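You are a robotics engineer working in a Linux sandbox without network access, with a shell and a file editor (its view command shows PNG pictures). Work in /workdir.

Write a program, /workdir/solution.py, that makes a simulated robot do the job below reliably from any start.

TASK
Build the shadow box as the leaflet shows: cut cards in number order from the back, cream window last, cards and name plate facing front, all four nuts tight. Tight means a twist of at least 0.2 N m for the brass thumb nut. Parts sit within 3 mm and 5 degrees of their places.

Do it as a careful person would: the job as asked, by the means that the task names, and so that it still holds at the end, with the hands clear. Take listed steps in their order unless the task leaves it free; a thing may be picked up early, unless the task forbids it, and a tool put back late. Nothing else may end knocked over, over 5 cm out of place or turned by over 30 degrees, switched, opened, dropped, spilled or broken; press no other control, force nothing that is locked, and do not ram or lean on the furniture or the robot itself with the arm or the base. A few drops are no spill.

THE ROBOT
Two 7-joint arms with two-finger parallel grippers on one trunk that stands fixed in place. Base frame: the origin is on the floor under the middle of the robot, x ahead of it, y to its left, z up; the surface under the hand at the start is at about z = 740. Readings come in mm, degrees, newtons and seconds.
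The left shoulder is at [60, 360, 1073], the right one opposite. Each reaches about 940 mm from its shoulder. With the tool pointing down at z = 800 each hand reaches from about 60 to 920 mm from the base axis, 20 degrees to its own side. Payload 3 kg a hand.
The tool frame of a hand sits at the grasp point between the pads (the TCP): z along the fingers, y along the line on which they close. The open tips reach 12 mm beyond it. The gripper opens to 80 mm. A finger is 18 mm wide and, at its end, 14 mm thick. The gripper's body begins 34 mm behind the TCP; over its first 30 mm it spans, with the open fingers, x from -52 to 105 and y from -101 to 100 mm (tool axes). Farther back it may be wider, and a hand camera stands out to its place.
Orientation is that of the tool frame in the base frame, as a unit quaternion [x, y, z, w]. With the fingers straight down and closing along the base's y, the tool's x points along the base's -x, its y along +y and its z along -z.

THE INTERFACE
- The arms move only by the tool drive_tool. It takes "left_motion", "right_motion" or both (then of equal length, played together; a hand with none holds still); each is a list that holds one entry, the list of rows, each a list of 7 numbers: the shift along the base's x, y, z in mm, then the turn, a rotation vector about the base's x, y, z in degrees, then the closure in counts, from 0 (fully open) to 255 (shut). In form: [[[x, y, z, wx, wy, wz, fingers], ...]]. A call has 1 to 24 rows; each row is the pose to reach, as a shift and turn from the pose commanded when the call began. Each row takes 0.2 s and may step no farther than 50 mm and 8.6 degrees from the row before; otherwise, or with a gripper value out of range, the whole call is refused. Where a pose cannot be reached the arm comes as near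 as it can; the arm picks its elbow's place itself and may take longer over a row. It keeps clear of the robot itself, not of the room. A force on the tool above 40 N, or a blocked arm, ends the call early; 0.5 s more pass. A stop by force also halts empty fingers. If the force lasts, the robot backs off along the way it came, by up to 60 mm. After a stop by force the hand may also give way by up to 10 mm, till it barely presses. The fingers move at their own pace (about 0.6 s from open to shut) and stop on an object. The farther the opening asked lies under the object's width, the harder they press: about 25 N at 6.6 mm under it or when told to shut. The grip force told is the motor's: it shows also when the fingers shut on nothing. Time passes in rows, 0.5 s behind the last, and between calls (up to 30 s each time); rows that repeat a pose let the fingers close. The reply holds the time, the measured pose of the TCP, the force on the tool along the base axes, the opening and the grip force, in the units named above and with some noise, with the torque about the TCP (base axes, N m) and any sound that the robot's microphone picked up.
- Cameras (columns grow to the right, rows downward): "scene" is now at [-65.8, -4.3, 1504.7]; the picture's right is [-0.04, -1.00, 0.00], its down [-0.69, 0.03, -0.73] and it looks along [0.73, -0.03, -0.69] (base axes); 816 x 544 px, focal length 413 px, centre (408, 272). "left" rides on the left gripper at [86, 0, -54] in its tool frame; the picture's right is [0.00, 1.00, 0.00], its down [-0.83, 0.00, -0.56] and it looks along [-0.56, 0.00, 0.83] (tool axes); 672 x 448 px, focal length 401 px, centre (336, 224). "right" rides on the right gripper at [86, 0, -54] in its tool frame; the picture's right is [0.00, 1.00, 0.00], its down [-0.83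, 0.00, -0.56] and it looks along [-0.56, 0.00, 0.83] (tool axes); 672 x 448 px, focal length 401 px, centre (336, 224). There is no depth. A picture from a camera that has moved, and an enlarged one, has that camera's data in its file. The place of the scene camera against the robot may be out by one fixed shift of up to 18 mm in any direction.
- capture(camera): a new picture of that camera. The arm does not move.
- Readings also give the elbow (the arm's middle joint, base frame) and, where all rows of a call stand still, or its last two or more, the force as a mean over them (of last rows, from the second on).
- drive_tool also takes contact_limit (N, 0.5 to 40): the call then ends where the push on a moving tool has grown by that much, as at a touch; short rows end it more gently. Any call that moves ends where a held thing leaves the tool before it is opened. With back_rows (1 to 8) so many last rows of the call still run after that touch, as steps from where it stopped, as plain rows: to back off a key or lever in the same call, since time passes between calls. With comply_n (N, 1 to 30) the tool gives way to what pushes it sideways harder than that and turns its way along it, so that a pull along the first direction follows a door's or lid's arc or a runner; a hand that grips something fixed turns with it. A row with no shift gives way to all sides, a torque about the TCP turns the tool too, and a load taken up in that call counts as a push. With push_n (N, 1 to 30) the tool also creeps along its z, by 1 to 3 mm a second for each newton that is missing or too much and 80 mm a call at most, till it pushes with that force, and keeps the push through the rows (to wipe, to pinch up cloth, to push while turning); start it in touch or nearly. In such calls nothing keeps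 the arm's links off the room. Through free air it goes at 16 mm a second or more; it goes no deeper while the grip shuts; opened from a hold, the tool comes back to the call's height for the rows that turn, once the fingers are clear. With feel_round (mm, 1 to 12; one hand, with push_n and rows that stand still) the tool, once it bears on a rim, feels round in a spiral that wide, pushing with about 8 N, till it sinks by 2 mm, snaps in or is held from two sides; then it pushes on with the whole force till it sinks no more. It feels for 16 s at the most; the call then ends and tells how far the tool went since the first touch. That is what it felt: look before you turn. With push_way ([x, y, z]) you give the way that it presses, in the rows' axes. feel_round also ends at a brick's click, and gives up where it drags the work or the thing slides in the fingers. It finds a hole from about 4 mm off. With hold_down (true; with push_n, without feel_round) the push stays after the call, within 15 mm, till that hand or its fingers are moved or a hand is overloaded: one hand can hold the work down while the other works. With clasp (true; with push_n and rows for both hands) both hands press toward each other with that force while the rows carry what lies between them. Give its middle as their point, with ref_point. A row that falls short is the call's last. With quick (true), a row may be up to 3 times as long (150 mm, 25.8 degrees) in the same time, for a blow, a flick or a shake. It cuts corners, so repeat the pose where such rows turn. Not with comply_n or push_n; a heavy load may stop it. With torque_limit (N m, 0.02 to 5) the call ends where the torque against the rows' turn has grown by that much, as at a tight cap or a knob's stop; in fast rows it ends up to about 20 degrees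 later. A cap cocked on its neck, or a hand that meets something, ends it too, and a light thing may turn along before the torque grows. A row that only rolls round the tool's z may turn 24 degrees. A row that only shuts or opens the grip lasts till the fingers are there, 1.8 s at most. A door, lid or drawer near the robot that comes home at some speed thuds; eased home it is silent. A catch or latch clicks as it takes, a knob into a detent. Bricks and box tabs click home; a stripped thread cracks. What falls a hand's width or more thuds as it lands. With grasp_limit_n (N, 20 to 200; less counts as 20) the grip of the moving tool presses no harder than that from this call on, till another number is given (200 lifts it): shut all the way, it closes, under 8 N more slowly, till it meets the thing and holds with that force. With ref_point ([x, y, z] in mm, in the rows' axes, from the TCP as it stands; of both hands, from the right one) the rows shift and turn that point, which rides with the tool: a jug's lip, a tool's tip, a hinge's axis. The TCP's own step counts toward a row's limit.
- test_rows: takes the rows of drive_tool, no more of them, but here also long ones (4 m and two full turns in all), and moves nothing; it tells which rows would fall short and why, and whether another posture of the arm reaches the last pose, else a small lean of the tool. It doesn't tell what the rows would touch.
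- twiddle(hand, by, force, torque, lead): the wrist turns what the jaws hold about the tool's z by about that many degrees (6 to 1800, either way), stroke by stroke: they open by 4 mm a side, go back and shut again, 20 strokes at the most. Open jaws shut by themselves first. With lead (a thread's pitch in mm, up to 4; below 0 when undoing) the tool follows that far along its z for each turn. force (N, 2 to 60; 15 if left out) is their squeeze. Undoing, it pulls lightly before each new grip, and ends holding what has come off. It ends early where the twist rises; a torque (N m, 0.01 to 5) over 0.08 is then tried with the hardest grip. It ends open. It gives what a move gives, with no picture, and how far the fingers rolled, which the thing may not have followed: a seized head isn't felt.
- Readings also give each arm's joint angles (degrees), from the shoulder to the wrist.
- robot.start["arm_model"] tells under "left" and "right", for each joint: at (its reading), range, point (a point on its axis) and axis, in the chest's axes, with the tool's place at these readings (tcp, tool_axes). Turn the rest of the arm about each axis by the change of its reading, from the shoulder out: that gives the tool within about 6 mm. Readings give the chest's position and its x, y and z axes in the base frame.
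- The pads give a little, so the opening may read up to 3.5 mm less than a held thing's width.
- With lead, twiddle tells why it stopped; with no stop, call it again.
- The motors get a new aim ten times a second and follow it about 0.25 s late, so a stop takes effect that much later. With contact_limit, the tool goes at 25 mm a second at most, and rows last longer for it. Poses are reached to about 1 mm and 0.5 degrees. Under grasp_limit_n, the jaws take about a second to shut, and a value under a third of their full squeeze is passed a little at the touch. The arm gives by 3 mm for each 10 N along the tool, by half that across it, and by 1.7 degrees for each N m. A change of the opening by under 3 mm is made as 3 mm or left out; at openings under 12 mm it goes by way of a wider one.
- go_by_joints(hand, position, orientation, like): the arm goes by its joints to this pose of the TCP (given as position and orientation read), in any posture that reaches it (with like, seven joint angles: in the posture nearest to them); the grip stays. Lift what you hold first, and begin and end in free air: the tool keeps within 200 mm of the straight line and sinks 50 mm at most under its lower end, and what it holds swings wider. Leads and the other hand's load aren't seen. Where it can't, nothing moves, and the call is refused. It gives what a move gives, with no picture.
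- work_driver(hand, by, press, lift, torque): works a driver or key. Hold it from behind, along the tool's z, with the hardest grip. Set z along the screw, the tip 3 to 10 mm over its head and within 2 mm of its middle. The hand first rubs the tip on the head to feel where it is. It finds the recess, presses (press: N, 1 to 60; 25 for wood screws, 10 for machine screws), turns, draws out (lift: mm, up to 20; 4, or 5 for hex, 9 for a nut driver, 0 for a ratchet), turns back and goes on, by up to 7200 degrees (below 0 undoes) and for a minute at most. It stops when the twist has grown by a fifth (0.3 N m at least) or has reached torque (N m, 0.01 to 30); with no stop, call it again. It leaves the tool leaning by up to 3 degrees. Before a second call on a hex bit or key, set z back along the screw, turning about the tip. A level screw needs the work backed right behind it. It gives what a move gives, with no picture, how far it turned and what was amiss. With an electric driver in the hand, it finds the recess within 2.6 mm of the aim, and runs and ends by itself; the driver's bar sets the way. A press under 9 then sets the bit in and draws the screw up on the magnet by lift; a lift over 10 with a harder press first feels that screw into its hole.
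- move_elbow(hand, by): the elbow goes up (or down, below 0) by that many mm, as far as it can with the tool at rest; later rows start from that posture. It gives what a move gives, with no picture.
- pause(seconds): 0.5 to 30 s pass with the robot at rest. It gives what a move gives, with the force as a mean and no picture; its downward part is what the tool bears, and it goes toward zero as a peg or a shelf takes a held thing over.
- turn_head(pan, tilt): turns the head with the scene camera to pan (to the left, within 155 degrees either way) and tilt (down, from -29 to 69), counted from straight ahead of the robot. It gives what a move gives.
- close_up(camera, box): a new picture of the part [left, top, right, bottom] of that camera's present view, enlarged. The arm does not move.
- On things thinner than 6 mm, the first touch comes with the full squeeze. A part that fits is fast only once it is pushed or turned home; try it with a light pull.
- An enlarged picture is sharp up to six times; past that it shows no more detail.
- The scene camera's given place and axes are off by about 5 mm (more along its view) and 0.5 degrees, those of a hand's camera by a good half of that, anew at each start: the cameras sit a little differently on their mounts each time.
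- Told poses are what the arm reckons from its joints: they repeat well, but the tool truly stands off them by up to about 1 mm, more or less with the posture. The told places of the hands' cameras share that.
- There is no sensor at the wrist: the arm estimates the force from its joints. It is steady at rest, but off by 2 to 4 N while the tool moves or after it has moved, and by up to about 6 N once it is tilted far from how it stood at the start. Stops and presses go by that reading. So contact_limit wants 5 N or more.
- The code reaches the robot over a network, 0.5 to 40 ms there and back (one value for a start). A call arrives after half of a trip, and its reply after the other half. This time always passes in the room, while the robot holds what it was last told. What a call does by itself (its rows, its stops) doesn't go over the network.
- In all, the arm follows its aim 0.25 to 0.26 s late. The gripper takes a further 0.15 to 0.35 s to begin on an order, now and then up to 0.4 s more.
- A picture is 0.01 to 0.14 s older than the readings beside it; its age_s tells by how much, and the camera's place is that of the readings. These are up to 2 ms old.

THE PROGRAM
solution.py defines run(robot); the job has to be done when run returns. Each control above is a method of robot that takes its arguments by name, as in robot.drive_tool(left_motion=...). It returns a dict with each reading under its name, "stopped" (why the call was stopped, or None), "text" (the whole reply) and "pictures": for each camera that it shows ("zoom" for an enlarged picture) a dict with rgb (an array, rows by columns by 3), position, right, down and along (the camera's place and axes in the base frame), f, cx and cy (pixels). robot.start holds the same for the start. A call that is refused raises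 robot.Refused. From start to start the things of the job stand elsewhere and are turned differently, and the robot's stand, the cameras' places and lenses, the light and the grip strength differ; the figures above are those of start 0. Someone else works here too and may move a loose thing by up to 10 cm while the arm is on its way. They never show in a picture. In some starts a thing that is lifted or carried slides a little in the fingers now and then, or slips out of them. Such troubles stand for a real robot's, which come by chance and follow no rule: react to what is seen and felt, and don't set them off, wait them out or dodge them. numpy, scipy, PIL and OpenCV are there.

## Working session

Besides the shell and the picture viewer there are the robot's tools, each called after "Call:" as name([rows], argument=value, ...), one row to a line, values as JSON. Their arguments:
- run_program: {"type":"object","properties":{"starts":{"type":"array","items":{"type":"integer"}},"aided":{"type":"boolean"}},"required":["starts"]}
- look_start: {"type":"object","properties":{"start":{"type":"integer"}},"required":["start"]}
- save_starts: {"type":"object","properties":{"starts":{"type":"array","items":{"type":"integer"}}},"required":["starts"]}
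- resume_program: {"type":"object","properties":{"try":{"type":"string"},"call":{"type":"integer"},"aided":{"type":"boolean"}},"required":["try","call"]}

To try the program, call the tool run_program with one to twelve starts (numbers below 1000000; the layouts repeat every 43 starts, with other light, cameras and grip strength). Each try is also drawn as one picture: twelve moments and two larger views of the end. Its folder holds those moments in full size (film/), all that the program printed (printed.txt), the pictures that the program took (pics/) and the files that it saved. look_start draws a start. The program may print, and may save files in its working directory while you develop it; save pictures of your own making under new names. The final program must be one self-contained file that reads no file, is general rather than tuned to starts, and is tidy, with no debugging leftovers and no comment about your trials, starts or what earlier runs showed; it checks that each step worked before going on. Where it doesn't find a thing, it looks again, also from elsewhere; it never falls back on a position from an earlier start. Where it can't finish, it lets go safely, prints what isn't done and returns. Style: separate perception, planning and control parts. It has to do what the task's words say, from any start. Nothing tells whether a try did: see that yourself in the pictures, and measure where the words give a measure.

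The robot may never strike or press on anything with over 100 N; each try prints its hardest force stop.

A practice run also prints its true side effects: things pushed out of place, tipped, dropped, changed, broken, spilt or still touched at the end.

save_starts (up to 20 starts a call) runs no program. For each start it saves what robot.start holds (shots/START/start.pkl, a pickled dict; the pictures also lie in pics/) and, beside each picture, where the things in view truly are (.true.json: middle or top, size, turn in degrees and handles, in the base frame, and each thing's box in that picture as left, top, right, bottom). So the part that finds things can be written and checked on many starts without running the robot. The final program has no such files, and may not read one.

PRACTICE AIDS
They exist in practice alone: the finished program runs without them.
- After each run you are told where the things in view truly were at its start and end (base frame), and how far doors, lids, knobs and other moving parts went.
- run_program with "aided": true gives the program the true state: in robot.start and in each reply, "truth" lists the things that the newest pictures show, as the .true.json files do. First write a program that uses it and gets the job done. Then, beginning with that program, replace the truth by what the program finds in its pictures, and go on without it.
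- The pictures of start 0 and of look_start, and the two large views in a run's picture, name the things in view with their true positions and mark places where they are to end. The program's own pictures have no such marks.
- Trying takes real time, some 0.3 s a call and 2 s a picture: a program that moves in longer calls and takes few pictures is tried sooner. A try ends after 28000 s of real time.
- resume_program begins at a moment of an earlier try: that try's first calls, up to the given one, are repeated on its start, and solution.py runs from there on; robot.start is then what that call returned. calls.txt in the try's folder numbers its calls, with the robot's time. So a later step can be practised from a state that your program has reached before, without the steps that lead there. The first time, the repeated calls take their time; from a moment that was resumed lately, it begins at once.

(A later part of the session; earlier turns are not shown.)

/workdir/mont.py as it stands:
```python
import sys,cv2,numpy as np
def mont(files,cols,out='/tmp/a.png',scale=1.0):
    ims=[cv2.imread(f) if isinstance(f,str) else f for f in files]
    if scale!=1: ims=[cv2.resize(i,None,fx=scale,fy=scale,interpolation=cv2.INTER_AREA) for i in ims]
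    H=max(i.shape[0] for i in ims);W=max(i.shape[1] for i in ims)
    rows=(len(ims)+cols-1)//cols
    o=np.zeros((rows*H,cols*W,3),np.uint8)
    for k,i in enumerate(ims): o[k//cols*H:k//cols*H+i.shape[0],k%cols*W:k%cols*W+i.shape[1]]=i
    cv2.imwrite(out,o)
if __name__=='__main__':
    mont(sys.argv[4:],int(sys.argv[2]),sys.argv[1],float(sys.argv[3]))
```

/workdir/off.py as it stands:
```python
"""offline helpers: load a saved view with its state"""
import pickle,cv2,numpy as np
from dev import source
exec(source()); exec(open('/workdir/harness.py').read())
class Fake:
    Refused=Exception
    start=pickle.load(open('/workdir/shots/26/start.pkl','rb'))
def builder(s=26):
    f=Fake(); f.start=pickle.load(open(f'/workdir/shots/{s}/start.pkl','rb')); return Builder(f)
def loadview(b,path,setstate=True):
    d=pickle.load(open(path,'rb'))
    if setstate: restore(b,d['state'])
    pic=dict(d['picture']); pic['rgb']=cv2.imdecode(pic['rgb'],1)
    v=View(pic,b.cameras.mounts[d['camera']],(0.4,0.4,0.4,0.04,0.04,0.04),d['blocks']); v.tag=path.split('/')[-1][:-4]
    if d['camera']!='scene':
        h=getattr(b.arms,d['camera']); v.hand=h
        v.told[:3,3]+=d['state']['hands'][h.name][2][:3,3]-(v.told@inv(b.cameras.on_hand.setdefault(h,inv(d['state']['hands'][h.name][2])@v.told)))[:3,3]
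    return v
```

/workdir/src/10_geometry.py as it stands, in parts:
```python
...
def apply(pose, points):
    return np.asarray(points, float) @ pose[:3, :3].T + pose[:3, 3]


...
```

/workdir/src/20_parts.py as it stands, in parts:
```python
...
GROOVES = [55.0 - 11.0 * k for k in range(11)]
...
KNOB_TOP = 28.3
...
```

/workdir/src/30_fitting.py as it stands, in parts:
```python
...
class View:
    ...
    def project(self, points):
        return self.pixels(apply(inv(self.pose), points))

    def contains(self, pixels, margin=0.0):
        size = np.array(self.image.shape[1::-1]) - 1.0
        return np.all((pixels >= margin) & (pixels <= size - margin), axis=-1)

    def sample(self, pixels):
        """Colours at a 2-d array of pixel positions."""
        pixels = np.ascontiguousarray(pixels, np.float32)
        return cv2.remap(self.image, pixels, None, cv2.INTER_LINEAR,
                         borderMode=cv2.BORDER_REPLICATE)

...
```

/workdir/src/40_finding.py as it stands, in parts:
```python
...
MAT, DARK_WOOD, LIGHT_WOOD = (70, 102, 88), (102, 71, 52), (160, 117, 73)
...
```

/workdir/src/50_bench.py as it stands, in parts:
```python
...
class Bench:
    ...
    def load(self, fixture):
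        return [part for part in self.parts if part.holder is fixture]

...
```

Call:
run_program(starts=[0,5,9,15,20,25,27,36], aided=true)

```text
start 0: the program ran to its end; ended at 189 s after 112 calls; force stops 1, the hardest at 40 N; side effects: none; picture: runs/045_start0/film.png
truly, at the start (base frame, mm): shadow box base middle [723.0, 22.0, 814.0], turned -170.0 degrees; grooved side middle [715.0, 172.0, 808.0], turned 90.0 degrees; grooved side middle [715.0, -369.0, 814.0], turned -90.0 degrees; blue cut card middle [787.0, 287.0, 807.0], turned -90.0 degrees; yellow cut card middle [622.0, 287.0, 807.0], turned -90.0 degrees; purple cut card middle [717.0, 287.0, 807.0], turned -90.0 degrees; teal cut card middle [835.0, 287.0, 807.0], turned -90.0 degrees; beige cut card middle [670.0, 287.0, 807.0], turned -90.0 degrees; brown cut card middle [764.0, 287.0, 807.0], turned -90.0 degrees; red cut card middle [599.0, 287.0, 807.0], turned -90.0 degrees; white cut card middle [693.0, 287.0, 807.0], turned -90.0 degrees; pink cut card middle [811.0, 287.0, 807.0], turned -90.0 degrees; green cut card middle [646.0, 287.0, 808.0], turned -90.0 degrees; cream window card middle [740.0, 287.0, 808.0], turned -90.0 degrees; clear top plate middle [763.0, -238.0, 784.0], turned -90.0 degrees; brass name plate middle [610.0, -238.0, 769.0], turned -90.0 degrees
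truly, at the end (base frame, mm): shadow box base middle [531.0, 10.0, 814.0], turned -90.0 degrees; grooved side middle [695.0, 98.0, 765.0], turned -90.0 degrees; grooved side middle [572.0, -296.0, 813.0], turned -96.0 degrees; blue cut card middle [787.0, 287.0, 807.0], turned -90.0 degrees; yellow cut card middle [622.0, 287.0, 807.0], turned -90.0 degrees; purple cut card middle [717.0, 287.0, 807.0], turned -90.0 degrees; teal cut card middle [835.0, 287.0, 807.0], turned -90.0 degrees; beige cut card middle [670.0, 287.0, 807.0], turned -90.0 degrees; brown cut card middle [764.0, 287.0, 807.0], turned -90.0 degrees; red cut card middle [599.0, 287.0, 807.0], turned -90.0 degrees; white cut card middle [693.0, 287.0, 807.0], turned -90.0 degrees; pink cut card middle [811.0, 287.0, 807.0], turned -90.0 degrees; green cut card middle [646.0, 287.0, 808.0], turned -90.0 degrees; cream window card middle [740.0, 287.0, 808.0], turned -90.0 degrees; clear top plate middle [763.0, -238.0, 784.0], turned -90.0 degrees; brass name plate middle [610.0, -238.0, 769.0], turned -90.0 degrees
 drive_tool the held thing left the tool (practice) [379.7, 500.0, 1000.1] [616.5, -258.7, 1015.0]
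[93 t=165] SETBACK the held thing left the tool (practice)
[99 t=171] MARK drop1
[108 t=184] ===== install13 name plate
[109 t=187] POSTURE drive_tool right [-15.8, 14.7, 22.4, 138.3, -63.9, 8.8, 66.5] [216.9, -371.9, 1358.9] [582.1, -236.3, 885.6]
[109 t=187] STOPPED drive_tool stopped in row 12 (right hand): the force on the tool passed its limit at 40 N (the readings are from after th [379.8, 500.2, 1000.1] [582.1, -236.3, 885.6]
[109 t=187] SETBACK stopped in row 12 (right hand): the force on the tool passed its limit at 40 N (the readings are from after the stop); the commanded pose is now the measured one
[112 t=189] POSTURE drive_tool right [-23.6, 6.4, 32.9, 142.3, -39.7, 10.9, 45.9] [173.0, -361.0, 1379.1] [582.4, -237.3, 934.8]
............................................................................................................................................................................................................................................................................................................................................................................................................................................................................................................................................................................................................................................................................................................................................................................................................................................................................................................................................................................................................................................................................................................................................................................................................................................................................................................................................................................................................................................................................................................................................................
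left side from [714.28 174.11] -> [695.0, 98.0, 765.0] yaw -90.0 tilt 104
right side from [ 714.49 -372.3 ] -> [572.0, -296.0, 813.0] yaw -96.0 tilt 14

start 5: the program ran to its end; ended at 217 s after 135 calls; force stops 0; side effects: none; picture: runs/045_start5/film.png
truly, at the start (base frame, mm): shadow box base middle [738.0, -18.0, 814.0], turned 5.0 degrees; grooved side middle [765.0, 122.0, 808.0], turned 90.0 degrees; grooved side middle [765.0, -419.0, 814.0], turned -90.0 degrees; blue cut card middle [837.0, 237.0, 807.0], turned -90.0 degrees; yellow cut card middle [672.0, 237.0, 807.0], turned -90.0 degrees; purple cut card middle [767.0, 237.0, 807.0], turned -90.0 degrees; teal cut card middle [885.0, 237.0, 807.0], turned -90.0 degrees; beige cut card middle [720.0, 237.0, 807.0], turned -90.0 degrees; brown cut card middle [814.0, 237.0, 807.0], turned -90.0 degrees; red cut card middle [649.0, 237.0, 807.0], turned -90.0 degrees; white cut card middle [743.0, 237.0, 807.0], turned -90.0 degrees; pink cut card middle [861.0, 237.0, 807.0], turned -90.0 degrees; green cut card middle [696.0, 237.0, 808.0], turned -90.0 degrees; cream window card middle [790.0, 237.0, 808.0], turned -90.0 degrees; clear top plate middle [813.0, -288.0, 784.0], turned -90.0 degrees; brass name plate middle [660.0, -288.0, 769.0], turned -90.0 degrees
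truly, at the end (base frame, mm): shadow box base middle [496.0, -40.0, 814.0], turned -90.0 degrees; grooved side middle [748.0, 122.0, 816.0], turned 90.0 degrees; grooved side middle [527.0, -347.0, 815.0], turned -90.0 degrees; blue cut card middle [837.0, 237.0, 807.0], turned -90.0 degrees; yellow cut card middle [672.0, 237.0, 807.0], turned -90.0 degrees; purple cut card middle [767.0, 237.0, 807.0], turned -90.0 degrees; teal cut card middle [885.0, 237.0, 807.0], turned -90.0 degrees; beige cut card middle [720.0, 237.0, 807.0], turned -90.0 degrees; brown cut card middle [814.0, 237.0, 807.0], turned -90.0 degrees; red cut card middle [649.0, 237.0, 807.0], turned -90.0 degrees; white cut card middle [743.0, 237.0, 807.0], turned -90.0 degrees; pink cut card middle [861.0, 237.0, 807.0], turned -90.0 degrees; green cut card middle [696.0, 237.0, 808.0], turned -90.0 degrees; cream window card middle [790.0, 237.0, 808.0], turned -90.0 degrees; clear top plate middle [558.0, -34.0, 824.0], turned -82.0 degrees; brass name plate middle [660.0, -288.0, 769.0], turned -90.0 degrees
eft the tool (practice)
[98 t=166] MARK drop1
[108 t=181] ===== install14 top plate
[111 t=185] track tray () ['0110_scene', '0111_right'] 0.76 [ 814.64 -287.38    0.11] moved [ 0.89 -0.01  0.06] 0.4s
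[111 t=185] measure ['0110_scene', '0111_right'] sway [ 0.03  0.04 -0.51] [-0.27  0.13  0.6 ]
       top plate 0.93 [ 0.12  0.66  0.08  0.    0.04 -0.04]
       tray 0.92 [-0.87 -0.19  0.    0.    0.   -0.08]
[113 t=188] feel limit 8 left 0.2 force [ 1.4  2.2 -0.4] at [ 814.1 -286.6  794.9]
[113 t=188] will drop top plate after 470 of 513
[116 t=190] grip [(21.6, 36.4)]
[120 t=198] STOPPED drive_tool the held thing left the tool (practice) [380.2, 499.7, 999.5] [504.4, -38.5, 935.6]
[120 t=198] SETBACK the held thing left the tool (practice)
[126 t=204] MARK drop14
............................................................................................................................................................................................................................................................................................................................................................................................................................................................................................................................................................................................................................................................................................................................................................................................................................................................................................................................................................................................................................................................................................................................................................................................................................................................................................................................................................................................................................................................................................................................................................
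left side from [765.81 125.3 ] -> [748.0, 122.0, 816.0] yaw 90.0 tilt 6
right side from [ 766.12 -422.22] -> [527.0, -347.0, 815.0] yaw -90.0 tilt 90
top plate from [ 814.25 -286.4 ] -> [558.0, -34.0, 824.0] yaw -82.0 tilt 31

start 9: the program ran to its end; ended at 219 s after 135 calls; force stops 0; side effects: none; picture: runs/045_start9/film.png
truly, at the start (base frame, mm): shadow box base middle [732.0, -112.0, 814.0], turned 2.0 degrees; grooved side middle [715.0, 22.0, 808.0], turned 90.0 degrees; grooved side middle [711.0, -515.0, 814.0], turned -90.0 degrees; blue cut card middle [787.0, 137.0, 807.0], turned -90.0 degrees; yellow cut card middle [622.0, 137.0, 807.0], turned -90.0 degrees; purple cut card middle [717.0, 137.0, 807.0], turned -90.0 degrees; teal cut card middle [835.0, 137.0, 807.0], turned -90.0 degrees; beige cut card middle [670.0, 137.0, 807.0], turned -90.0 degrees; brown cut card middle [764.0, 137.0, 807.0], turned -90.0 degrees; red cut card middle [599.0, 137.0, 807.0], turned -90.0 degrees; white cut card middle [693.0, 137.0, 807.0], turned -90.0 degrees; pink cut card middle [811.0, 137.0, 807.0], turned -90.0 degrees; green cut card middle [646.0, 137.0, 808.0], turned -90.0 degrees; cream window card middle [740.0, 137.0, 808.0], turned -90.0 degrees; clear top plate middle [759.0, -384.0, 784.0], turned -90.0 degrees; brass name plate middle [606.0, -384.0, 769.0], turned -90.0 degrees
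truly, at the end (base frame, mm): shadow box base middle [476.0, -139.0, 814.0], turned -91.0 degrees; grooved side middle [541.0, 32.0, 770.0], turned 0.0 degrees; grooved side middle [688.0, -515.0, 820.0], turned -91.0 degrees; blue cut card middle [788.0, 137.0, 807.0], turned -90.0 degrees; yellow cut card middle [623.0, 138.0, 807.0], turned -90.0 degrees; purple cut card middle [718.0, 137.0, 807.0], turned -90.0 degrees; teal cut card middle [835.0, 137.0, 807.0], turned -90.0 degrees; beige cut card middle [670.0, 137.0, 807.0], turned -90.0 degrees; brown cut card middle [765.0, 137.0, 807.0], turned -90.0 degrees; red cut card middle [599.0, 150.0, 824.0], turned -90.0 degrees; white cut card middle [694.0, 137.0, 807.0], turned -90.0 degrees; pink cut card middle [812.0, 137.0, 807.0], turned -90.0 degrees; green cut card middle [647.0, 137.0, 807.0], turned -90.0 degrees; cream window card middle [741.0, 137.0, 807.0], turned -90.0 degrees; clear top plate middle [628.0, -275.0, 786.0], turned -90.0 degrees; brass name plate middle [606.0, -383.0, 769.0], turned -90.0 degrees
ft the tool (practice)
[99 t=171] MARK drop1
[108 t=185] ===== install14 top plate
[111 t=188] track tray () ['0110_scene', '0111_right'] 0.96 [ 759.11 -384.33   -0.28] moved [ 0.18 -0.11 -0.  ] 0.1s
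[111 t=188] measure ['0110_scene', '0111_right'] sway [ 0.02 -0.05 -0.47] [-0.03  0.26  0.06]
       top plate 0.93 [ 0.05  0.07  0.28  0.04 -0.07  0.  ]
       tray 0.97 [ 0.39 -0.03  0.    0.    0.   -0.02]
[113 t=191] feel limit 8 left -0.2 force [ 0.5 -0.4  3.2] at [ 759.3 -384.7  794.5]
[113 t=191] will drop top plate after 265 of 487
[116 t=194] grip [(21.4, 29.5)]
[120 t=200] STOPPED drive_tool the held thing left the tool (practice) [380.1, 499.9, 1000.1] [563.1, -219.5, 935.4]
[120 t=200] SETBACK the held thing left the tool (practice)
[126 t=206] MARK drop14
............................................................................................................................................................................................................................................................................................................................................................................................................................................................................................................................................................................................................................................................................................................................................................................................................................................................................................................................................................................................................................................................................................................................................................................................................................................................................................................................................................................................................................................................................................................................................................
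left side from [715.3   24.71] -> [541.0, 32.0, 770.0] yaw 0.0 tilt 86
right side from [ 710.79 -518.22] -> [688.0, -515.0, 820.0] yaw -91.0 tilt 5
top plate from [ 759.25 -384.65] -> [628.0, -275.0, 786.0] yaw -90.0 tilt 6

start 15: the program ran to its end; ended at 224 s after 135 calls; force stops 0; side effects: none; picture: runs/045_start15/film.png
truly, at the start (base frame, mm): shadow box base middle [639.0, -88.0, 814.0], turned 84.0 degrees; grooved side middle [715.0, 72.0, 808.0], turned 90.0 degrees; grooved side middle [715.0, -469.0, 814.0], turned -90.0 degrees; blue cut card middle [787.0, 187.0, 807.0], turned -90.0 degrees; yellow cut card middle [622.0, 187.0, 807.0], turned -90.0 degrees; purple cut card middle [717.0, 187.0, 807.0], turned -90.0 degrees; teal cut card middle [835.0, 187.0, 807.0], turned -90.0 degrees; beige cut card middle [670.0, 187.0, 807.0], turned -90.0 degrees; brown cut card middle [764.0, 187.0, 807.0], turned -90.0 degrees; red cut card middle [599.0, 187.0, 807.0], turned -90.0 degrees; white cut card middle [693.0, 187.0, 807.0], turned -90.0 degrees; pink cut card middle [811.0, 187.0, 807.0], turned -90.0 degrees; green cut card middle [646.0, 187.0, 808.0], turned -90.0 degrees; cream window card middle [740.0, 187.0, 808.0], turned -90.0 degrees; clear top plate middle [763.0, -338.0, 784.0], turned -90.0 degrees; brass name plate middle [610.0, -338.0, 769.0], turned -90.0 degrees
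truly, at the end (base frame, mm): shadow box base middle [530.0, -89.0, 814.0], turned -90.0 degrees; grooved side middle [685.0, 88.0, 820.0], turned 90.0 degrees; grooved side middle [703.0, -469.0, 819.0], turned -89.0 degrees; blue cut card middle [787.0, 187.0, 807.0], turned -90.0 degrees; yellow cut card middle [623.0, 188.0, 807.0], turned -90.0 degrees; purple cut card middle [717.0, 188.0, 808.0], turned -90.0 degrees; teal cut card middle [835.0, 187.0, 807.0], turned -90.0 degrees; beige cut card middle [670.0, 188.0, 807.0], turned -90.0 degrees; brown cut card middle [764.0, 187.0, 807.0], turned -90.0 degrees; red cut card middle [599.0, 187.0, 807.0], turned -90.0 degrees; white cut card middle [693.0, 188.0, 807.0], turned -90.0 degrees; pink cut card middle [811.0, 187.0, 807.0], turned -90.0 degrees; green cut card middle [646.0, 188.0, 807.0], turned -90.0 degrees; cream window card middle [741.0, 191.0, 812.0], turned -90.0 degrees; clear top plate middle [751.0, -338.0, 788.0], turned -90.0 degrees; brass name plate middle [610.0, -338.0, 769.0], turned -90.0 degrees
ng left the tool (practice)
[99 t=176] MARK drop1
[109 t=191] ===== install14 top plate
[112 t=194] track tray () ['0111_scene', '0112_right'] 0.93 [ 763.79 -337.46    0.12] moved [0.11 0.04 0.03] 0.4s
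[112 t=194] measure ['0111_scene', '0112_right'] sway [ 0.06 -0.1  -0.5 ] [0.03 0.36 0.1 ]
       top plate 0.89 [ 0.01  0.2   0.02  0.03 -0.07  0.01]
       tray 0.98 [ 0.03 -0.07  0.    0.    0.   -0.01]
[114 t=198] feel limit 8 left -0.1 force [-0.8  1.2 -2.2] at [ 763.7 -337.9  794.6]
[114 t=198] will drop top plate after 104 of 458
[117 t=200] grip [(21.6, 30.2)]
[120 t=205] STOPPED drive_tool the held thing left the tool (practice) [379.7, 500.2, 1000.1] [724.1, -337.3, 935.2]
[120 t=205] SETBACK the held thing left the tool (practice)
[126 t=211] MARK drop14
............................................................................................................................................................................................................................................................................................................................................................................................................................................................................................................................................................................................................................................................................................................................................................................................................................................................................................................................................................................................................................................................................................................................................................................................................................................................................................................................................................................................................................................................................................................................................................
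left side from [714.78  76.42] -> [685.0, 88.0, 820.0] yaw 90.0 tilt 19
right side from [ 715.91 -471.59] -> [703.0, -469.0, 819.0] yaw -89.0 tilt 4
top plate from [ 763.8  -337.25] -> [751.0, -338.0, 788.0] yaw -90.0 tilt 3

start 20: the program ran to its end; ended at 198 s after 124 calls; force stops 0; side effects: none; picture: runs/045_start20/film.png
truly, at the start (base frame, mm): shadow box base middle [699.0, -138.0, 814.0], turned -98.0 degrees; grooved side middle [715.0, 22.0, 808.0], turned 90.0 degrees; grooved side middle [715.0, -519.0, 814.0], turned -90.0 degrees; blue cut card middle [787.0, 137.0, 807.0], turned -90.0 degrees; yellow cut card middle [622.0, 137.0, 807.0], turned -90.0 degrees; purple cut card middle [717.0, 137.0, 807.0], turned -90.0 degrees; teal cut card middle [835.0, 137.0, 807.0], turned -90.0 degrees; beige cut card middle [670.0, 137.0, 807.0], turned -90.0 degrees; brown cut card middle [764.0, 137.0, 807.0], turned -90.0 degrees; red cut card middle [599.0, 137.0, 807.0], turned -90.0 degrees; white cut card middle [693.0, 137.0, 807.0], turned -90.0 degrees; pink cut card middle [811.0, 137.0, 807.0], turned -90.0 degrees; green cut card middle [646.0, 137.0, 808.0], turned -90.0 degrees; cream window card middle [740.0, 137.0, 808.0], turned -90.0 degrees; clear top plate middle [763.0, -388.0, 784.0], turned -90.0 degrees; brass name plate middle [610.0, -388.0, 769.0], turned -90.0 degrees
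truly, at the end (base frame, mm): shadow box base middle [481.0, -140.0, 814.0], turned -90.0 degrees; grooved side middle [607.0, -30.0, 796.0], turned 66.0 degrees; grooved side middle [440.0, -304.0, 796.0], turned -78.0 degrees; blue cut card middle [788.0, 137.0, 807.0], turned -90.0 degrees; yellow cut card middle [622.0, 137.0, 807.0], turned -90.0 degrees; purple cut card middle [717.0, 137.0, 807.0], turned -90.0 degrees; teal cut card middle [833.0, 137.0, 807.0], turned -90.0 degrees; beige cut card middle [670.0, 137.0, 807.0], turned -90.0 degrees; brown cut card middle [764.0, 137.0, 807.0], turned -90.0 degrees; red cut card middle [599.0, 137.0, 807.0], turned -90.0 degrees; white cut card middle [693.0, 137.0, 807.0], turned -90.0 degrees; pink cut card middle [811.0, 137.0, 807.0], turned -90.0 degrees; green cut card middle [646.0, 137.0, 808.0], turned -90.0 degrees; cream window card middle [740.0, 137.0, 808.0], turned -90.0 degrees; clear top plate middle [692.0, -342.0, 787.0], turned -92.0 degrees; brass name plate middle [610.0, -388.0, 769.0], turned -90.0 degrees
hing left the tool (practice)
[88 t=151] MARK drop1
[97 t=164] ===== install14 top plate
[100 t=167] track tray () ['0099_scene', '0100_right'] 0.92 [ 763.53 -387.82    0.04] moved [0.24 0.16 0.  ] 0.4s
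[100 t=167] measure ['0099_scene', '0100_right'] sway [ 0.03 -0.02 -0.9 ] [-0.06  0.56  0.37]
       top plate 0.91 [-0.11  0.18  0.16  0.05  0.04 -0.  ]
       tray 0.96 [ 0.08 -0.01  0.    0.    0.    0.  ]
[102 t=171] feel limit 8 left 0.6 force [-0.6  0.7  0.1] at [ 763.4 -387.9  795.2]
[102 t=171] will drop top plate after 163 of 488
[105 t=173] grip [(21.6, 29.0)]
[109 t=179] STOPPED drive_tool the held thing left the tool (practice) [380.1, 499.6, 999.8] [645.3, -304.7, 935.5]
[109 t=179] SETBACK the held thing left the tool (practice)
[115 t=185] MARK drop14
............................................................................................................................................................................................................................................................................................................................................................................................................................................................................................................................................................................................................................................................................................................................................................................................................................................................................................................................................................................................................................................................................................................................................................................................................................................................................................................................................................................................................................................................................................................................................................
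left side from [714.37  25.5 ] -> [607.0, -30.0, 796.0] yaw 66.0 tilt 0
right side from [ 715.5 -521.8] -> [440.0, -304.0, 796.0] yaw -78.0 tilt 0
top plate from [ 763.45 -387.95] -> [692.0, -342.0, 787.0] yaw -92.0 tilt 2

start 25: the program ran to its end; ended at 220 s after 137 calls; force stops 0; side effects: none; picture: runs/045_start25/film.png
truly, at the start (base frame, mm): shadow box base middle [612.0, -184.0, 814.0], turned 164.0 degrees; grooved side middle [665.0, -28.0, 808.0], turned 90.0 degrees; grooved side middle [665.0, -569.0, 814.0], turned -90.0 degrees; blue cut card middle [737.0, 87.0, 807.0], turned -90.0 degrees; yellow cut card middle [572.0, 87.0, 807.0], turned -90.0 degrees; purple cut card middle [667.0, 87.0, 807.0], turned -90.0 degrees; teal cut card middle [785.0, 87.0, 807.0], turned -90.0 degrees; beige cut card middle [620.0, 87.0, 807.0], turned -90.0 degrees; brown cut card middle [714.0, 87.0, 807.0], turned -90.0 degrees; red cut card middle [549.0, 87.0, 807.0], turned -90.0 degrees; white cut card middle [643.0, 87.0, 807.0], turned -90.0 degrees; pink cut card middle [761.0, 87.0, 807.0], turned -90.0 degrees; green cut card middle [596.0, 87.0, 808.0], turned -90.0 degrees; cream window card middle [690.0, 87.0, 808.0], turned -90.0 degrees; clear top plate middle [713.0, -438.0, 784.0], turned -90.0 degrees; brass name plate middle [560.0, -438.0, 769.0], turned -90.0 degrees
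truly, at the end (base frame, mm): shadow box base middle [480.0, -190.0, 814.0], turned -90.0 degrees; grooved side middle [656.0, -28.0, 815.0], turned 90.0 degrees; grooved side middle [589.0, -614.0, 770.0], turned 90.0 degrees; blue cut card middle [737.0, 87.0, 807.0], turned -90.0 degrees; yellow cut card middle [572.0, 87.0, 807.0], turned -90.0 degrees; purple cut card middle [667.0, 87.0, 807.0], turned -90.0 degrees; teal cut card middle [785.0, 87.0, 807.0], turned -90.0 degrees; beige cut card middle [620.0, 87.0, 807.0], turned -90.0 degrees; brown cut card middle [714.0, 87.0, 807.0], turned -90.0 degrees; red cut card middle [549.0, 87.0, 807.0], turned -90.0 degrees; white cut card middle [643.0, 87.0, 807.0], turned -90.0 degrees; pink cut card middle [761.0, 87.0, 807.0], turned -90.0 degrees; green cut card middle [596.0, 87.0, 808.0], turned -90.0 degrees; cream window card middle [690.0, 87.0, 808.0], turned -90.0 degrees; clear top plate middle [716.0, -437.0, 786.0], turned -91.0 degrees; brass name plate middle [441.0, -549.0, 751.0], turned -90.0 degrees
.1, -437.8, 783.2]
[116 t=191] POSTURE drive_tool right [22.5, 30.1, -22.0, 131.5, 113.7, 9.2, -106.6] [279.1, -302.9, 1308.0] [553.1, -437.8, 783.2]
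[117 t=191] POSTURE drive_tool right [22.5, 30.1, -22.0, 131.5, 113.7, 9.2, -106.6] [279.1, -302.9, 1308.0] [553.1, -437.8, 783.2]
[117 t=191] grip [(69.2, 24.9)]
[118 t=193] POSTURE drive_tool right [21.5, 25.7, -20.7, 133.9, 106.6, 7.1, -100.6] [263.0, -310.9, 1324.0] [552.9, -437.8, 806.9]
[119 t=195] POSTURE drive_tool right [17.3, -6.7, -26.6, 158.9, 9.8, 3.7, -19.2] [106.0, -383.9, 1395.0] [512.6, -437.8, 935.5]
[121 t=199] STOPPED drive_tool the held thing left the tool (practice) [379.8, 499.7, 999.9] [365.6, -191.9, 936.1]
[121 t=199] SETBACK the held thing left the tool (practice)
[128 t=207] MARK drop13
............................................................................................................................................................................................................................................................................................................................................................................................................................................................................................................................................................................................................................................................................................................................................................................................................................................................................................................................................................................................................................................................................................................................................................................................................................................................................................................................................................................................................................................................................................................................................................
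left side from [665.21 -25.11] -> [656.0, -28.0, 815.0] yaw 90.0 tilt 6
right side from [ 665.41 -572.1 ] -> [589.0, -614.0, 770.0] yaw 90.0 tilt 110
name plate from [ 560.5  -437.86] -> [441.0, -549.0, 751.0] yaw -90.0 tilt 0

start 27: the program ran to its end; ended at 202 s after 124 calls; force stops 0; side effects: none; picture: runs/045_start27/film.png
truly, at the start (base frame, mm): shadow box base middle [627.0, -109.0, 814.0], turned 0.0 degrees; grooved side middle [665.0, 72.0, 808.0], turned 90.0 degrees; grooved side middle [665.0, -469.0, 814.0], turned -90.0 degrees; blue cut card middle [737.0, 187.0, 807.0], turned -90.0 degrees; yellow cut card middle [572.0, 187.0, 807.0], turned -90.0 degrees; purple cut card middle [667.0, 187.0, 807.0], turned -90.0 degrees; teal cut card middle [785.0, 187.0, 807.0], turned -90.0 degrees; beige cut card middle [620.0, 187.0, 807.0], turned -90.0 degrees; brown cut card middle [714.0, 187.0, 807.0], turned -90.0 degrees; red cut card middle [549.0, 187.0, 807.0], turned -90.0 degrees; white cut card middle [643.0, 187.0, 807.0], turned -90.0 degrees; pink cut card middle [761.0, 187.0, 807.0], turned -90.0 degrees; green cut card middle [596.0, 187.0, 808.0], turned -90.0 degrees; cream window card middle [690.0, 187.0, 808.0], turned -90.0 degrees; clear top plate middle [713.0, -338.0, 784.0], turned -90.0 degrees; brass name plate middle [560.0, -338.0, 769.0], turned -90.0 degrees
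truly, at the end (base frame, mm): shadow box base middle [480.0, -91.0, 814.0], turned -90.0 degrees; grooved side middle [645.0, 73.0, 816.0], turned 90.0 degrees; grooved side middle [375.0, -239.0, 815.0], turned -86.0 degrees; blue cut card middle [737.0, 187.0, 807.0], turned -90.0 degrees; yellow cut card middle [572.0, 187.0, 807.0], turned -90.0 degrees; purple cut card middle [667.0, 187.0, 807.0], turned -90.0 degrees; teal cut card middle [785.0, 187.0, 807.0], turned -90.0 degrees; beige cut card middle [620.0, 187.0, 807.0], turned -90.0 degrees; brown cut card middle [714.0, 187.0, 807.0], turned -90.0 degrees; red cut card middle [549.0, 187.0, 807.0], turned -90.0 degrees; white cut card middle [643.0, 187.0, 807.0], turned -90.0 degrees; pink cut card middle [761.0, 187.0, 807.0], turned -90.0 degrees; green cut card middle [596.0, 187.0, 808.0], turned -90.0 degrees; cream window card middle [690.0, 187.0, 808.0], turned -90.0 degrees; clear top plate middle [634.0, -279.0, 789.0], turned -89.0 degrees; brass name plate middle [560.0, -337.0, 769.0], turned -90.0 degrees
 left the tool (practice)
[88 t=156] MARK drop1
[97 t=169] ===== install14 top plate
[100 t=172] track tray () ['0099_scene', '0100_right'] 0.93 [ 713.61 -337.75   -0.03] moved [ 0.79 -0.1   0.01] 0.1s
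[100 t=172] measure ['0099_scene', '0100_right'] sway [-0.02 -0.01 -0.66] [-0.08  0.6   0.01]
       top plate 0.92 [-0.04  0.2   0.25  0.08 -0.08 -0.  ]
       tray 0.98 [ 0.18 -0.07  0.    0.    0.    0.01]
[102 t=175] feel limit 8 left 0.2 force [-0.9  0.5 -0.6] at [ 713.8 -337.1  794.9]
[102 t=175] will drop top plate after 173 of 455
[105 t=178] grip [(21.5, 36.1)]
[109 t=183] STOPPED drive_tool the held thing left the tool (practice) [380.4, 499.8, 1000.1] [603.9, -245.5, 935.8]
[109 t=183] SETBACK the held thing left the tool (practice)
[115 t=189] MARK drop14
............................................................................................................................................................................................................................................................................................................................................................................................................................................................................................................................................................................................................................................................................................................................................................................................................................................................................................................................................................................................................................................................................................................................................................................................................................................................................................................................................................................................................................................................................................................................................................
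left side from [664.9   74.78] -> [645.0, 73.0, 816.0] yaw 90.0 tilt 6
right side from [ 665.02 -472.3 ] -> [375.0, -239.0, 815.0] yaw -86.0 tilt 90
top plate from [ 713.7 -337.2] -> [634.0, -279.0, 789.0] yaw -89.0 tilt 4

start 36: the program ran to its end; ended at 201 s after 123 calls; force stops 0; side effects: none; picture: runs/045_start36/film.png
truly, at the start (base frame, mm): shadow box base middle [700.0, -37.0, 814.0], turned -100.0 degrees; grooved side middle [715.0, 122.0, 808.0], turned 90.0 degrees; grooved side middle [715.0, -419.0, 814.0], turned -90.0 degrees; blue cut card middle [787.0, 237.0, 807.0], turned -90.0 degrees; yellow cut card middle [622.0, 237.0, 807.0], turned -90.0 degrees; purple cut card middle [717.0, 237.0, 807.0], turned -90.0 degrees; teal cut card middle [835.0, 237.0, 807.0], turned -90.0 degrees; beige cut card middle [670.0, 237.0, 807.0], turned -90.0 degrees; brown cut card middle [764.0, 237.0, 807.0], turned -90.0 degrees; red cut card middle [599.0, 237.0, 807.0], turned -90.0 degrees; white cut card middle [693.0, 237.0, 807.0], turned -90.0 degrees; pink cut card middle [811.0, 237.0, 807.0], turned -90.0 degrees; green cut card middle [646.0, 237.0, 808.0], turned -90.0 degrees; cream window card middle [740.0, 237.0, 808.0], turned -90.0 degrees; clear top plate middle [763.0, -288.0, 784.0], turned -90.0 degrees; brass name plate middle [610.0, -288.0, 769.0], turned -90.0 degrees
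truly, at the end (base frame, mm): shadow box base middle [531.0, -39.0, 814.0], turned -90.0 degrees; grooved side middle [537.0, 108.0, 776.0], turned 0.0 degrees; grooved side middle [698.0, -419.0, 820.0], turned -90.0 degrees; blue cut card middle [787.0, 237.0, 807.0], turned -90.0 degrees; yellow cut card middle [622.0, 237.0, 807.0], turned -90.0 degrees; purple cut card middle [717.0, 237.0, 807.0], turned -90.0 degrees; teal cut card middle [835.0, 237.0, 807.0], turned -90.0 degrees; beige cut card middle [670.0, 237.0, 807.0], turned -90.0 degrees; brown cut card middle [764.0, 237.0, 807.0], turned -90.0 degrees; red cut card middle [597.0, 237.0, 807.0], turned -90.0 degrees; white cut card middle [693.0, 237.0, 807.0], turned -90.0 degrees; pink cut card middle [811.0, 237.0, 807.0], turned -90.0 degrees; green cut card middle [646.0, 237.0, 808.0], turned -90.0 degrees; cream window card middle [740.0, 237.0, 808.0], turned -90.0 degrees; clear top plate middle [763.0, -288.0, 784.0], turned -90.0 degrees; brass name plate middle [386.0, -173.0, 741.0], turned -103.0 degrees
] [603.1, -288.1, 783.9]
[103 t=174] POSTURE drive_tool right [-2.6, 32.4, 0.8, 123.6, -100.1, -0.4, 98.2] [298.9, -370.1, 1294.9] [603.1, -288.1, 783.9]
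[104 t=174] POSTURE drive_tool right [-2.6, 32.4, 0.8, 123.5, -100.2, -0.4, 98.2] [298.9, -370.1, 1294.9] [603.1, -288.1, 783.9]
[104 t=174] grip [(69.2, 35.4)]
[105 t=176] POSTURE drive_tool right [-2.4, 28.3, 0.5, 127.8, -87.8, -0.6, 85.9] [281.9, -369.0, 1312.1] [603.3, -288.1, 808.0]
[106 t=178] POSTURE drive_tool right [-25.3, 1.3, 30.3, 149.3, -24.6, 6.3, 28.8] [147.9, -356.2, 1387.0] [562.9, -287.5, 936.3]
[108 t=181] STOPPED drive_tool the held thing left the tool (practice) [380.1, 500.1, 1000.0] [438.9, -75.8, 936.8]
[108 t=181] SETBACK the held thing left the tool (practice)
[114 t=188] MARK drop13
............................................................................................................................................................................................................................................................................................................................................................................................................................................................................................................................................................................................................................................................................................................................................................................................................................................................................................................................................................................................................................................................................................................................................................................................................................................................................................................................................................................................................................................................................................................................................................
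left side from [714.8  124.82] -> [537.0, 108.0, 776.0] yaw 0.0 tilt 91
right side from [ 715.32 -421.99] -> [698.0, -419.0, 820.0] yaw -90.0 tilt 4
name plate from [ 610.61 -288.1 ] -> [386.0, -173.0, 741.0] yaw -103.0 tilt 90
```

```bash
cd /workdir; cat > t_dv.py <<'E'
import pickle,glob,cv2,sys
from mont import mont
ims=[]
for i in map(int,sys.argv[1].split(',')):
  for d in sorted(glob.glob('runs/045_start*'),key=lambda x:int(x.split('start')[1])):
    try: D=pickle.load(open(f'{d}/drop{i}.pkl','rb'))
    except FileNotFoundError: continue
    p=pickle.load(open(f"{d}/v/{D['views'][0]}.pkl",'rb')); im=cv2.imdecode(p['picture']['rgb'],1)[:,:,::-1].copy()
    im=cv2.resize(im,(450,300),interpolation=cv2.INTER_AREA)
    cv2.putText(im,f"{d.split('start')[1]}/{i}",(5,20),0,0.7,(0,255,255),2); ims.append(im)
mont(ims,4)
E
python3 t_dv.py 0,1; grep -h "will drop" runs/045*/printed.txt | cut -d']' -f2 | paste - - -
```

```text
 will drop left side after 98 of 315	 will drop right side after 194 of 482	 will drop left side after 105 of 314
 will drop right side after 137 of 484	 will drop top plate after 104 of 458	 will drop left side after 179 of 359
 will drop right side after 477 of 505	 will drop top plate after 163 of 488	 will drop left side after 89 of 317
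 will drop right side after 200 of 481	 will drop name plate after 352 of 430	 will drop left side after 127 of 316
 will drop right side after 331 of 481	 will drop top plate after 173 of 455	 will drop left side after 293 of 314
 will drop right side after 159 of 480	 will drop name plate after 312 of 430	 will drop left side after 105 of 391
 will drop right side after 250 of 524	 will drop top plate after 470 of 513	 will drop left side after 300 of 361
 will drop right side after 150 of 503	 will drop top plate after 265 of 487	
```

View /tmp/a.png

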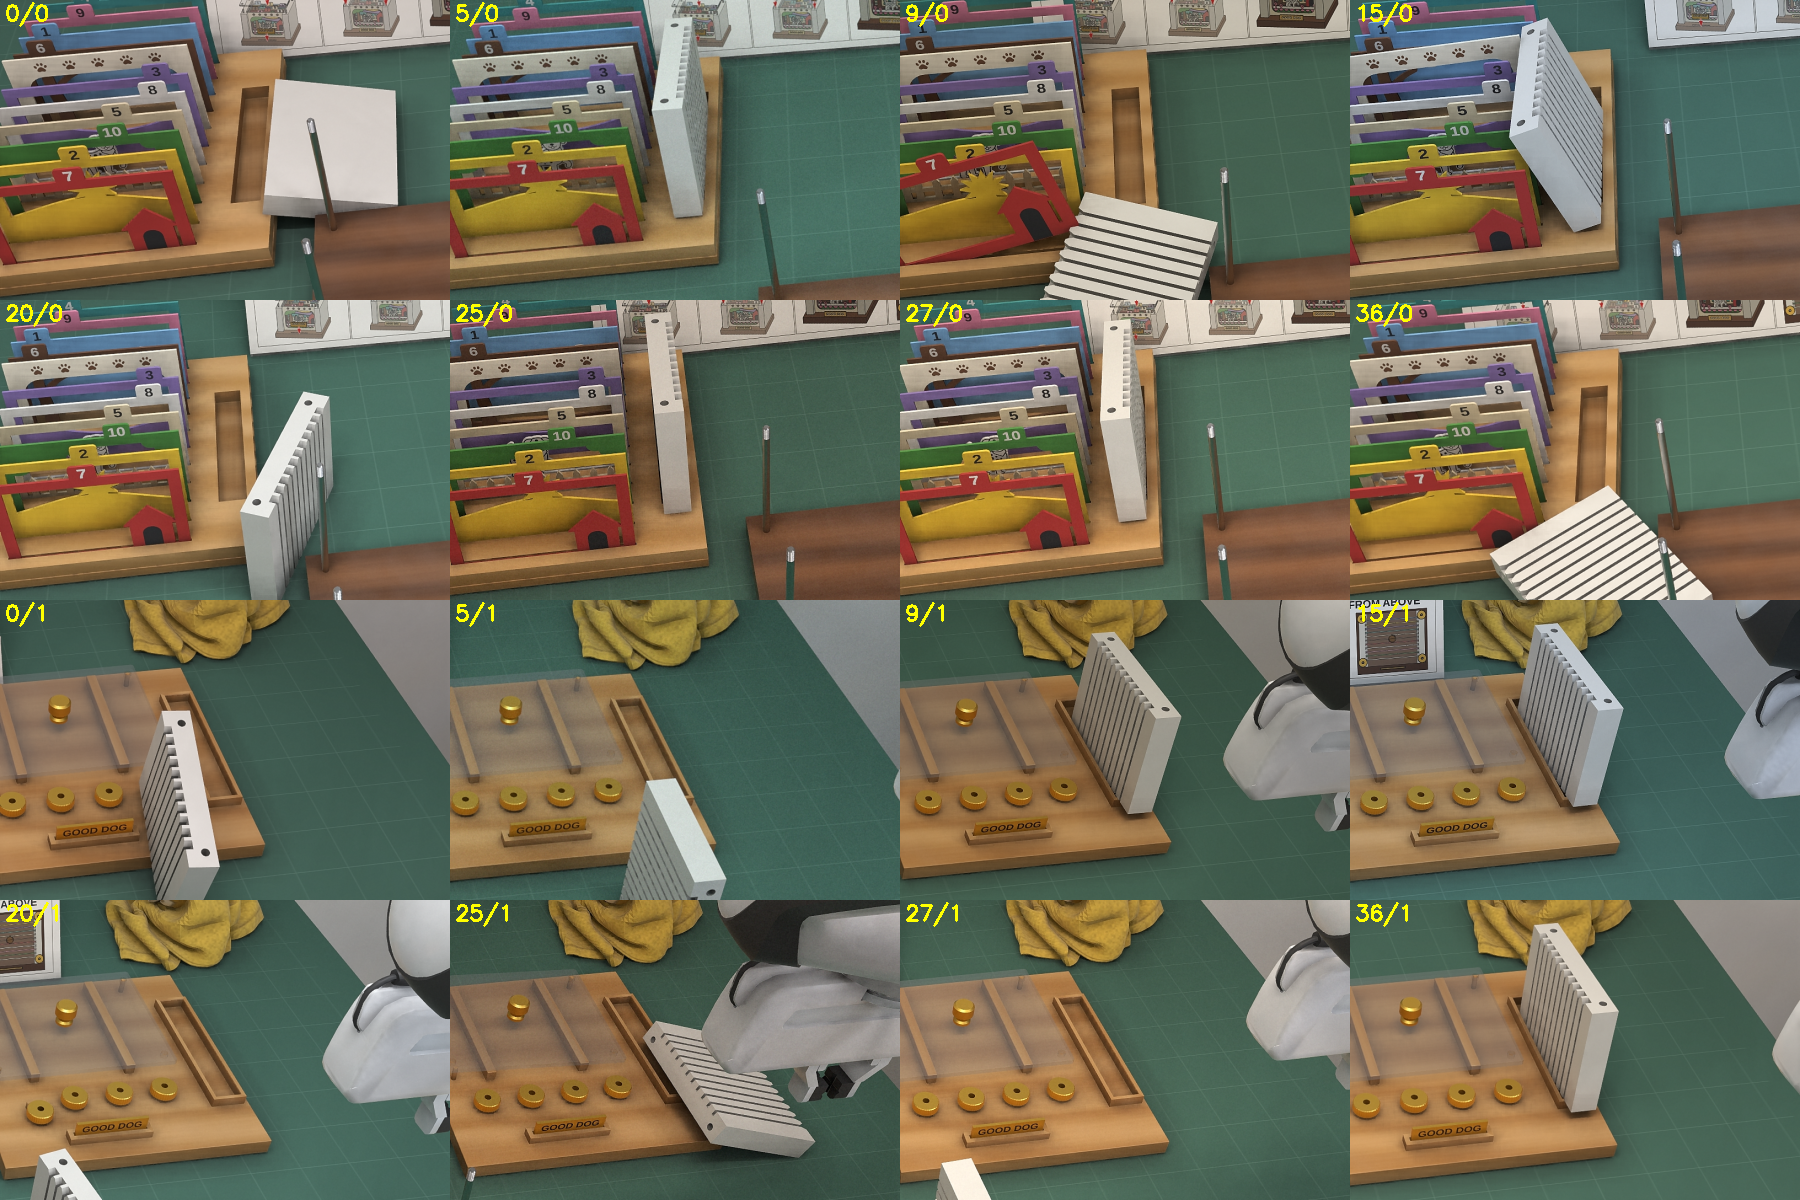

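```bash
cd /workdir; cat dev.py; cat > t_h0.py <<'E'
from off import *
import glob
np.set_printoptions(precision=2,suppress=True)
for s in (0,5,9,15,20,25,27,36):
    b=builder(s); d=f'runs/045_start{s}'
    fs=sorted(glob.glob(d+'/v/*.pkl'))
    D=pickle.load(open(d+'/drop0.pkl','rb'))
    for f in [x for x in fs if x.split('/')[-1][:4]<D['views'][0][:4]][4:16:3]:
        v=loadview(b,f); im=v.image.reshape(-1,3); g=im[(im[:,1]>1.15*im[:,0])]
        if len(g)<1000: continue
        bal=np.array(MAT)/np.median(g,axis=0); out=[]
        for t,pts in ((b.bench.sides[1],[(x,4,112) for x in range(-50,51,10)]),(b.bench.sides[1],[(-75,-3,z) for z in range(30,100,10)]),(b.bench.sides[1],[(x+5.5,-15,70) for x in GROOVES[1:]]),(b.bench.top_plate,[(x,y,KNOB_TOP) for x in(-4,0,4) for y in (-4,0,4)]),(b.bench.nuts[1],[(8*np.cos(a),8*np.sin(a),12) for a in range(7)])):
            p=v.project(apply(t.pose,pts))
            out.append(np.round(np.median(v.sample(p[None])[0],axis=0)*bal).astype(int) if v.contains(p).all() else None)
        print(s,v.tag,bal,*out)
E
python3 t_h0.py
```

```text
import sys,json,glob,pickle,os,time
def source(upto=99):
    return ''.join(open(f).read() for f in sorted(glob.glob('/workdir/src/[0-9]*.py')) if int(os.path.basename(f)[:2])<=upto)
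def truth(s):
    T={}
    for c in ['scene','left','right']:
        for t in json.load(open(f'/workdir/shots/{s}/pics/000_{c}.true.json'))['things']: T[(t['name'],tuple(t['centre']))]=t
    return list(T.values())
0 0012_left [0.86 0.88 0.87] None None None None None
0 0018_left [0.89 0.9  0.9 ] None None None None None
0 0025_right [0.83 0.84 0.85] None None None [149 121  50] [150 118  61]
0 0031_left [0.9  0.92 0.91] None [124 119 106] [127 120 106] [129 104  57] [130 103  46]
5 0012_left [0.88 0.88 0.88] None None None None None
5 0018_left [0.72 0.73 0.74] None None None None None
5 0026_right [0.9  0.89 0.87] None None None [130 110  90] [130  97  60]
5 0032_left [0.86 0.87 0.87] None [34 35 34] [129 122 109] [35 35 33] [132 103  41]
9 0012_left [1.08 1.13 1.19] None None None None None
9 0018_left [0.84 0.89 0.95] None None None None None
9 0026_right [0.9  0.95 1.  ] None None None [130 112  93] [136 109  66]
9 0032_left [0.95 0.99 1.04] None [35 35 35] [128 119 105] [35 34 32] [111  93  55]
15 0012_left [0.79 0.8  0.79] None None None None None
15 0018_left [0.74 0.74 0.74] None None None None None
15 0026_right [0.95 0.94 0.92] None None None [131 112  52] [156 122  71]
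15 0032_left [0.76 0.77 0.76] None [116 107  94] [113 107  94] [128 106  57] [127 100  42]
20 0012_left [0.96 0.97 0.92] None None None None None
20 0018_left [0.81 0.82 0.78] None None None None None
20 0026_right [0.99 0.96 0.91] None None None [128 109  91] [136 103  67]
20 0032_left [0.9  0.9  0.85] None [121 113  99] [68 72 68] [129 104  49] [131 102  43]
25 0012_left [1.25 1.29 1.35] None None None None None
25 0018_left [0.95 0.99 1.04] None None None None None
25 0026_right [0.96 1.   1.01] None None None [136 119  75] [137 105  62]
25 0032_left [1.04 1.09 1.13] None [141 133 119] [143 134 119] [137 108  50] [146 114  47]
27 0012_left [1.21 1.23 1.26] None None None None None
27 0018_left [1.11 1.15 1.17] None None None None None
27 0026_right [0.8  0.87 0.89] None None None [127  99  45] [146 122  61]
27 0032_left [1.09 1.15 1.17] [222 225 217] [120 129 126] [140 132 117] [34 38 35] [84 90 48]
36 0012_left [1.01 1.01 1.01] None None None None None
36 0018_left [0.89 0.88 0.89] None None None None None
36 0026_right [0.89 0.93 0.96] None None None [130 112  90] [135 108  66]
36 0032_left [1.04 1.06 1.05] None [118 118 104] [133 127 110] [136 108  46] [166 138  65]
```

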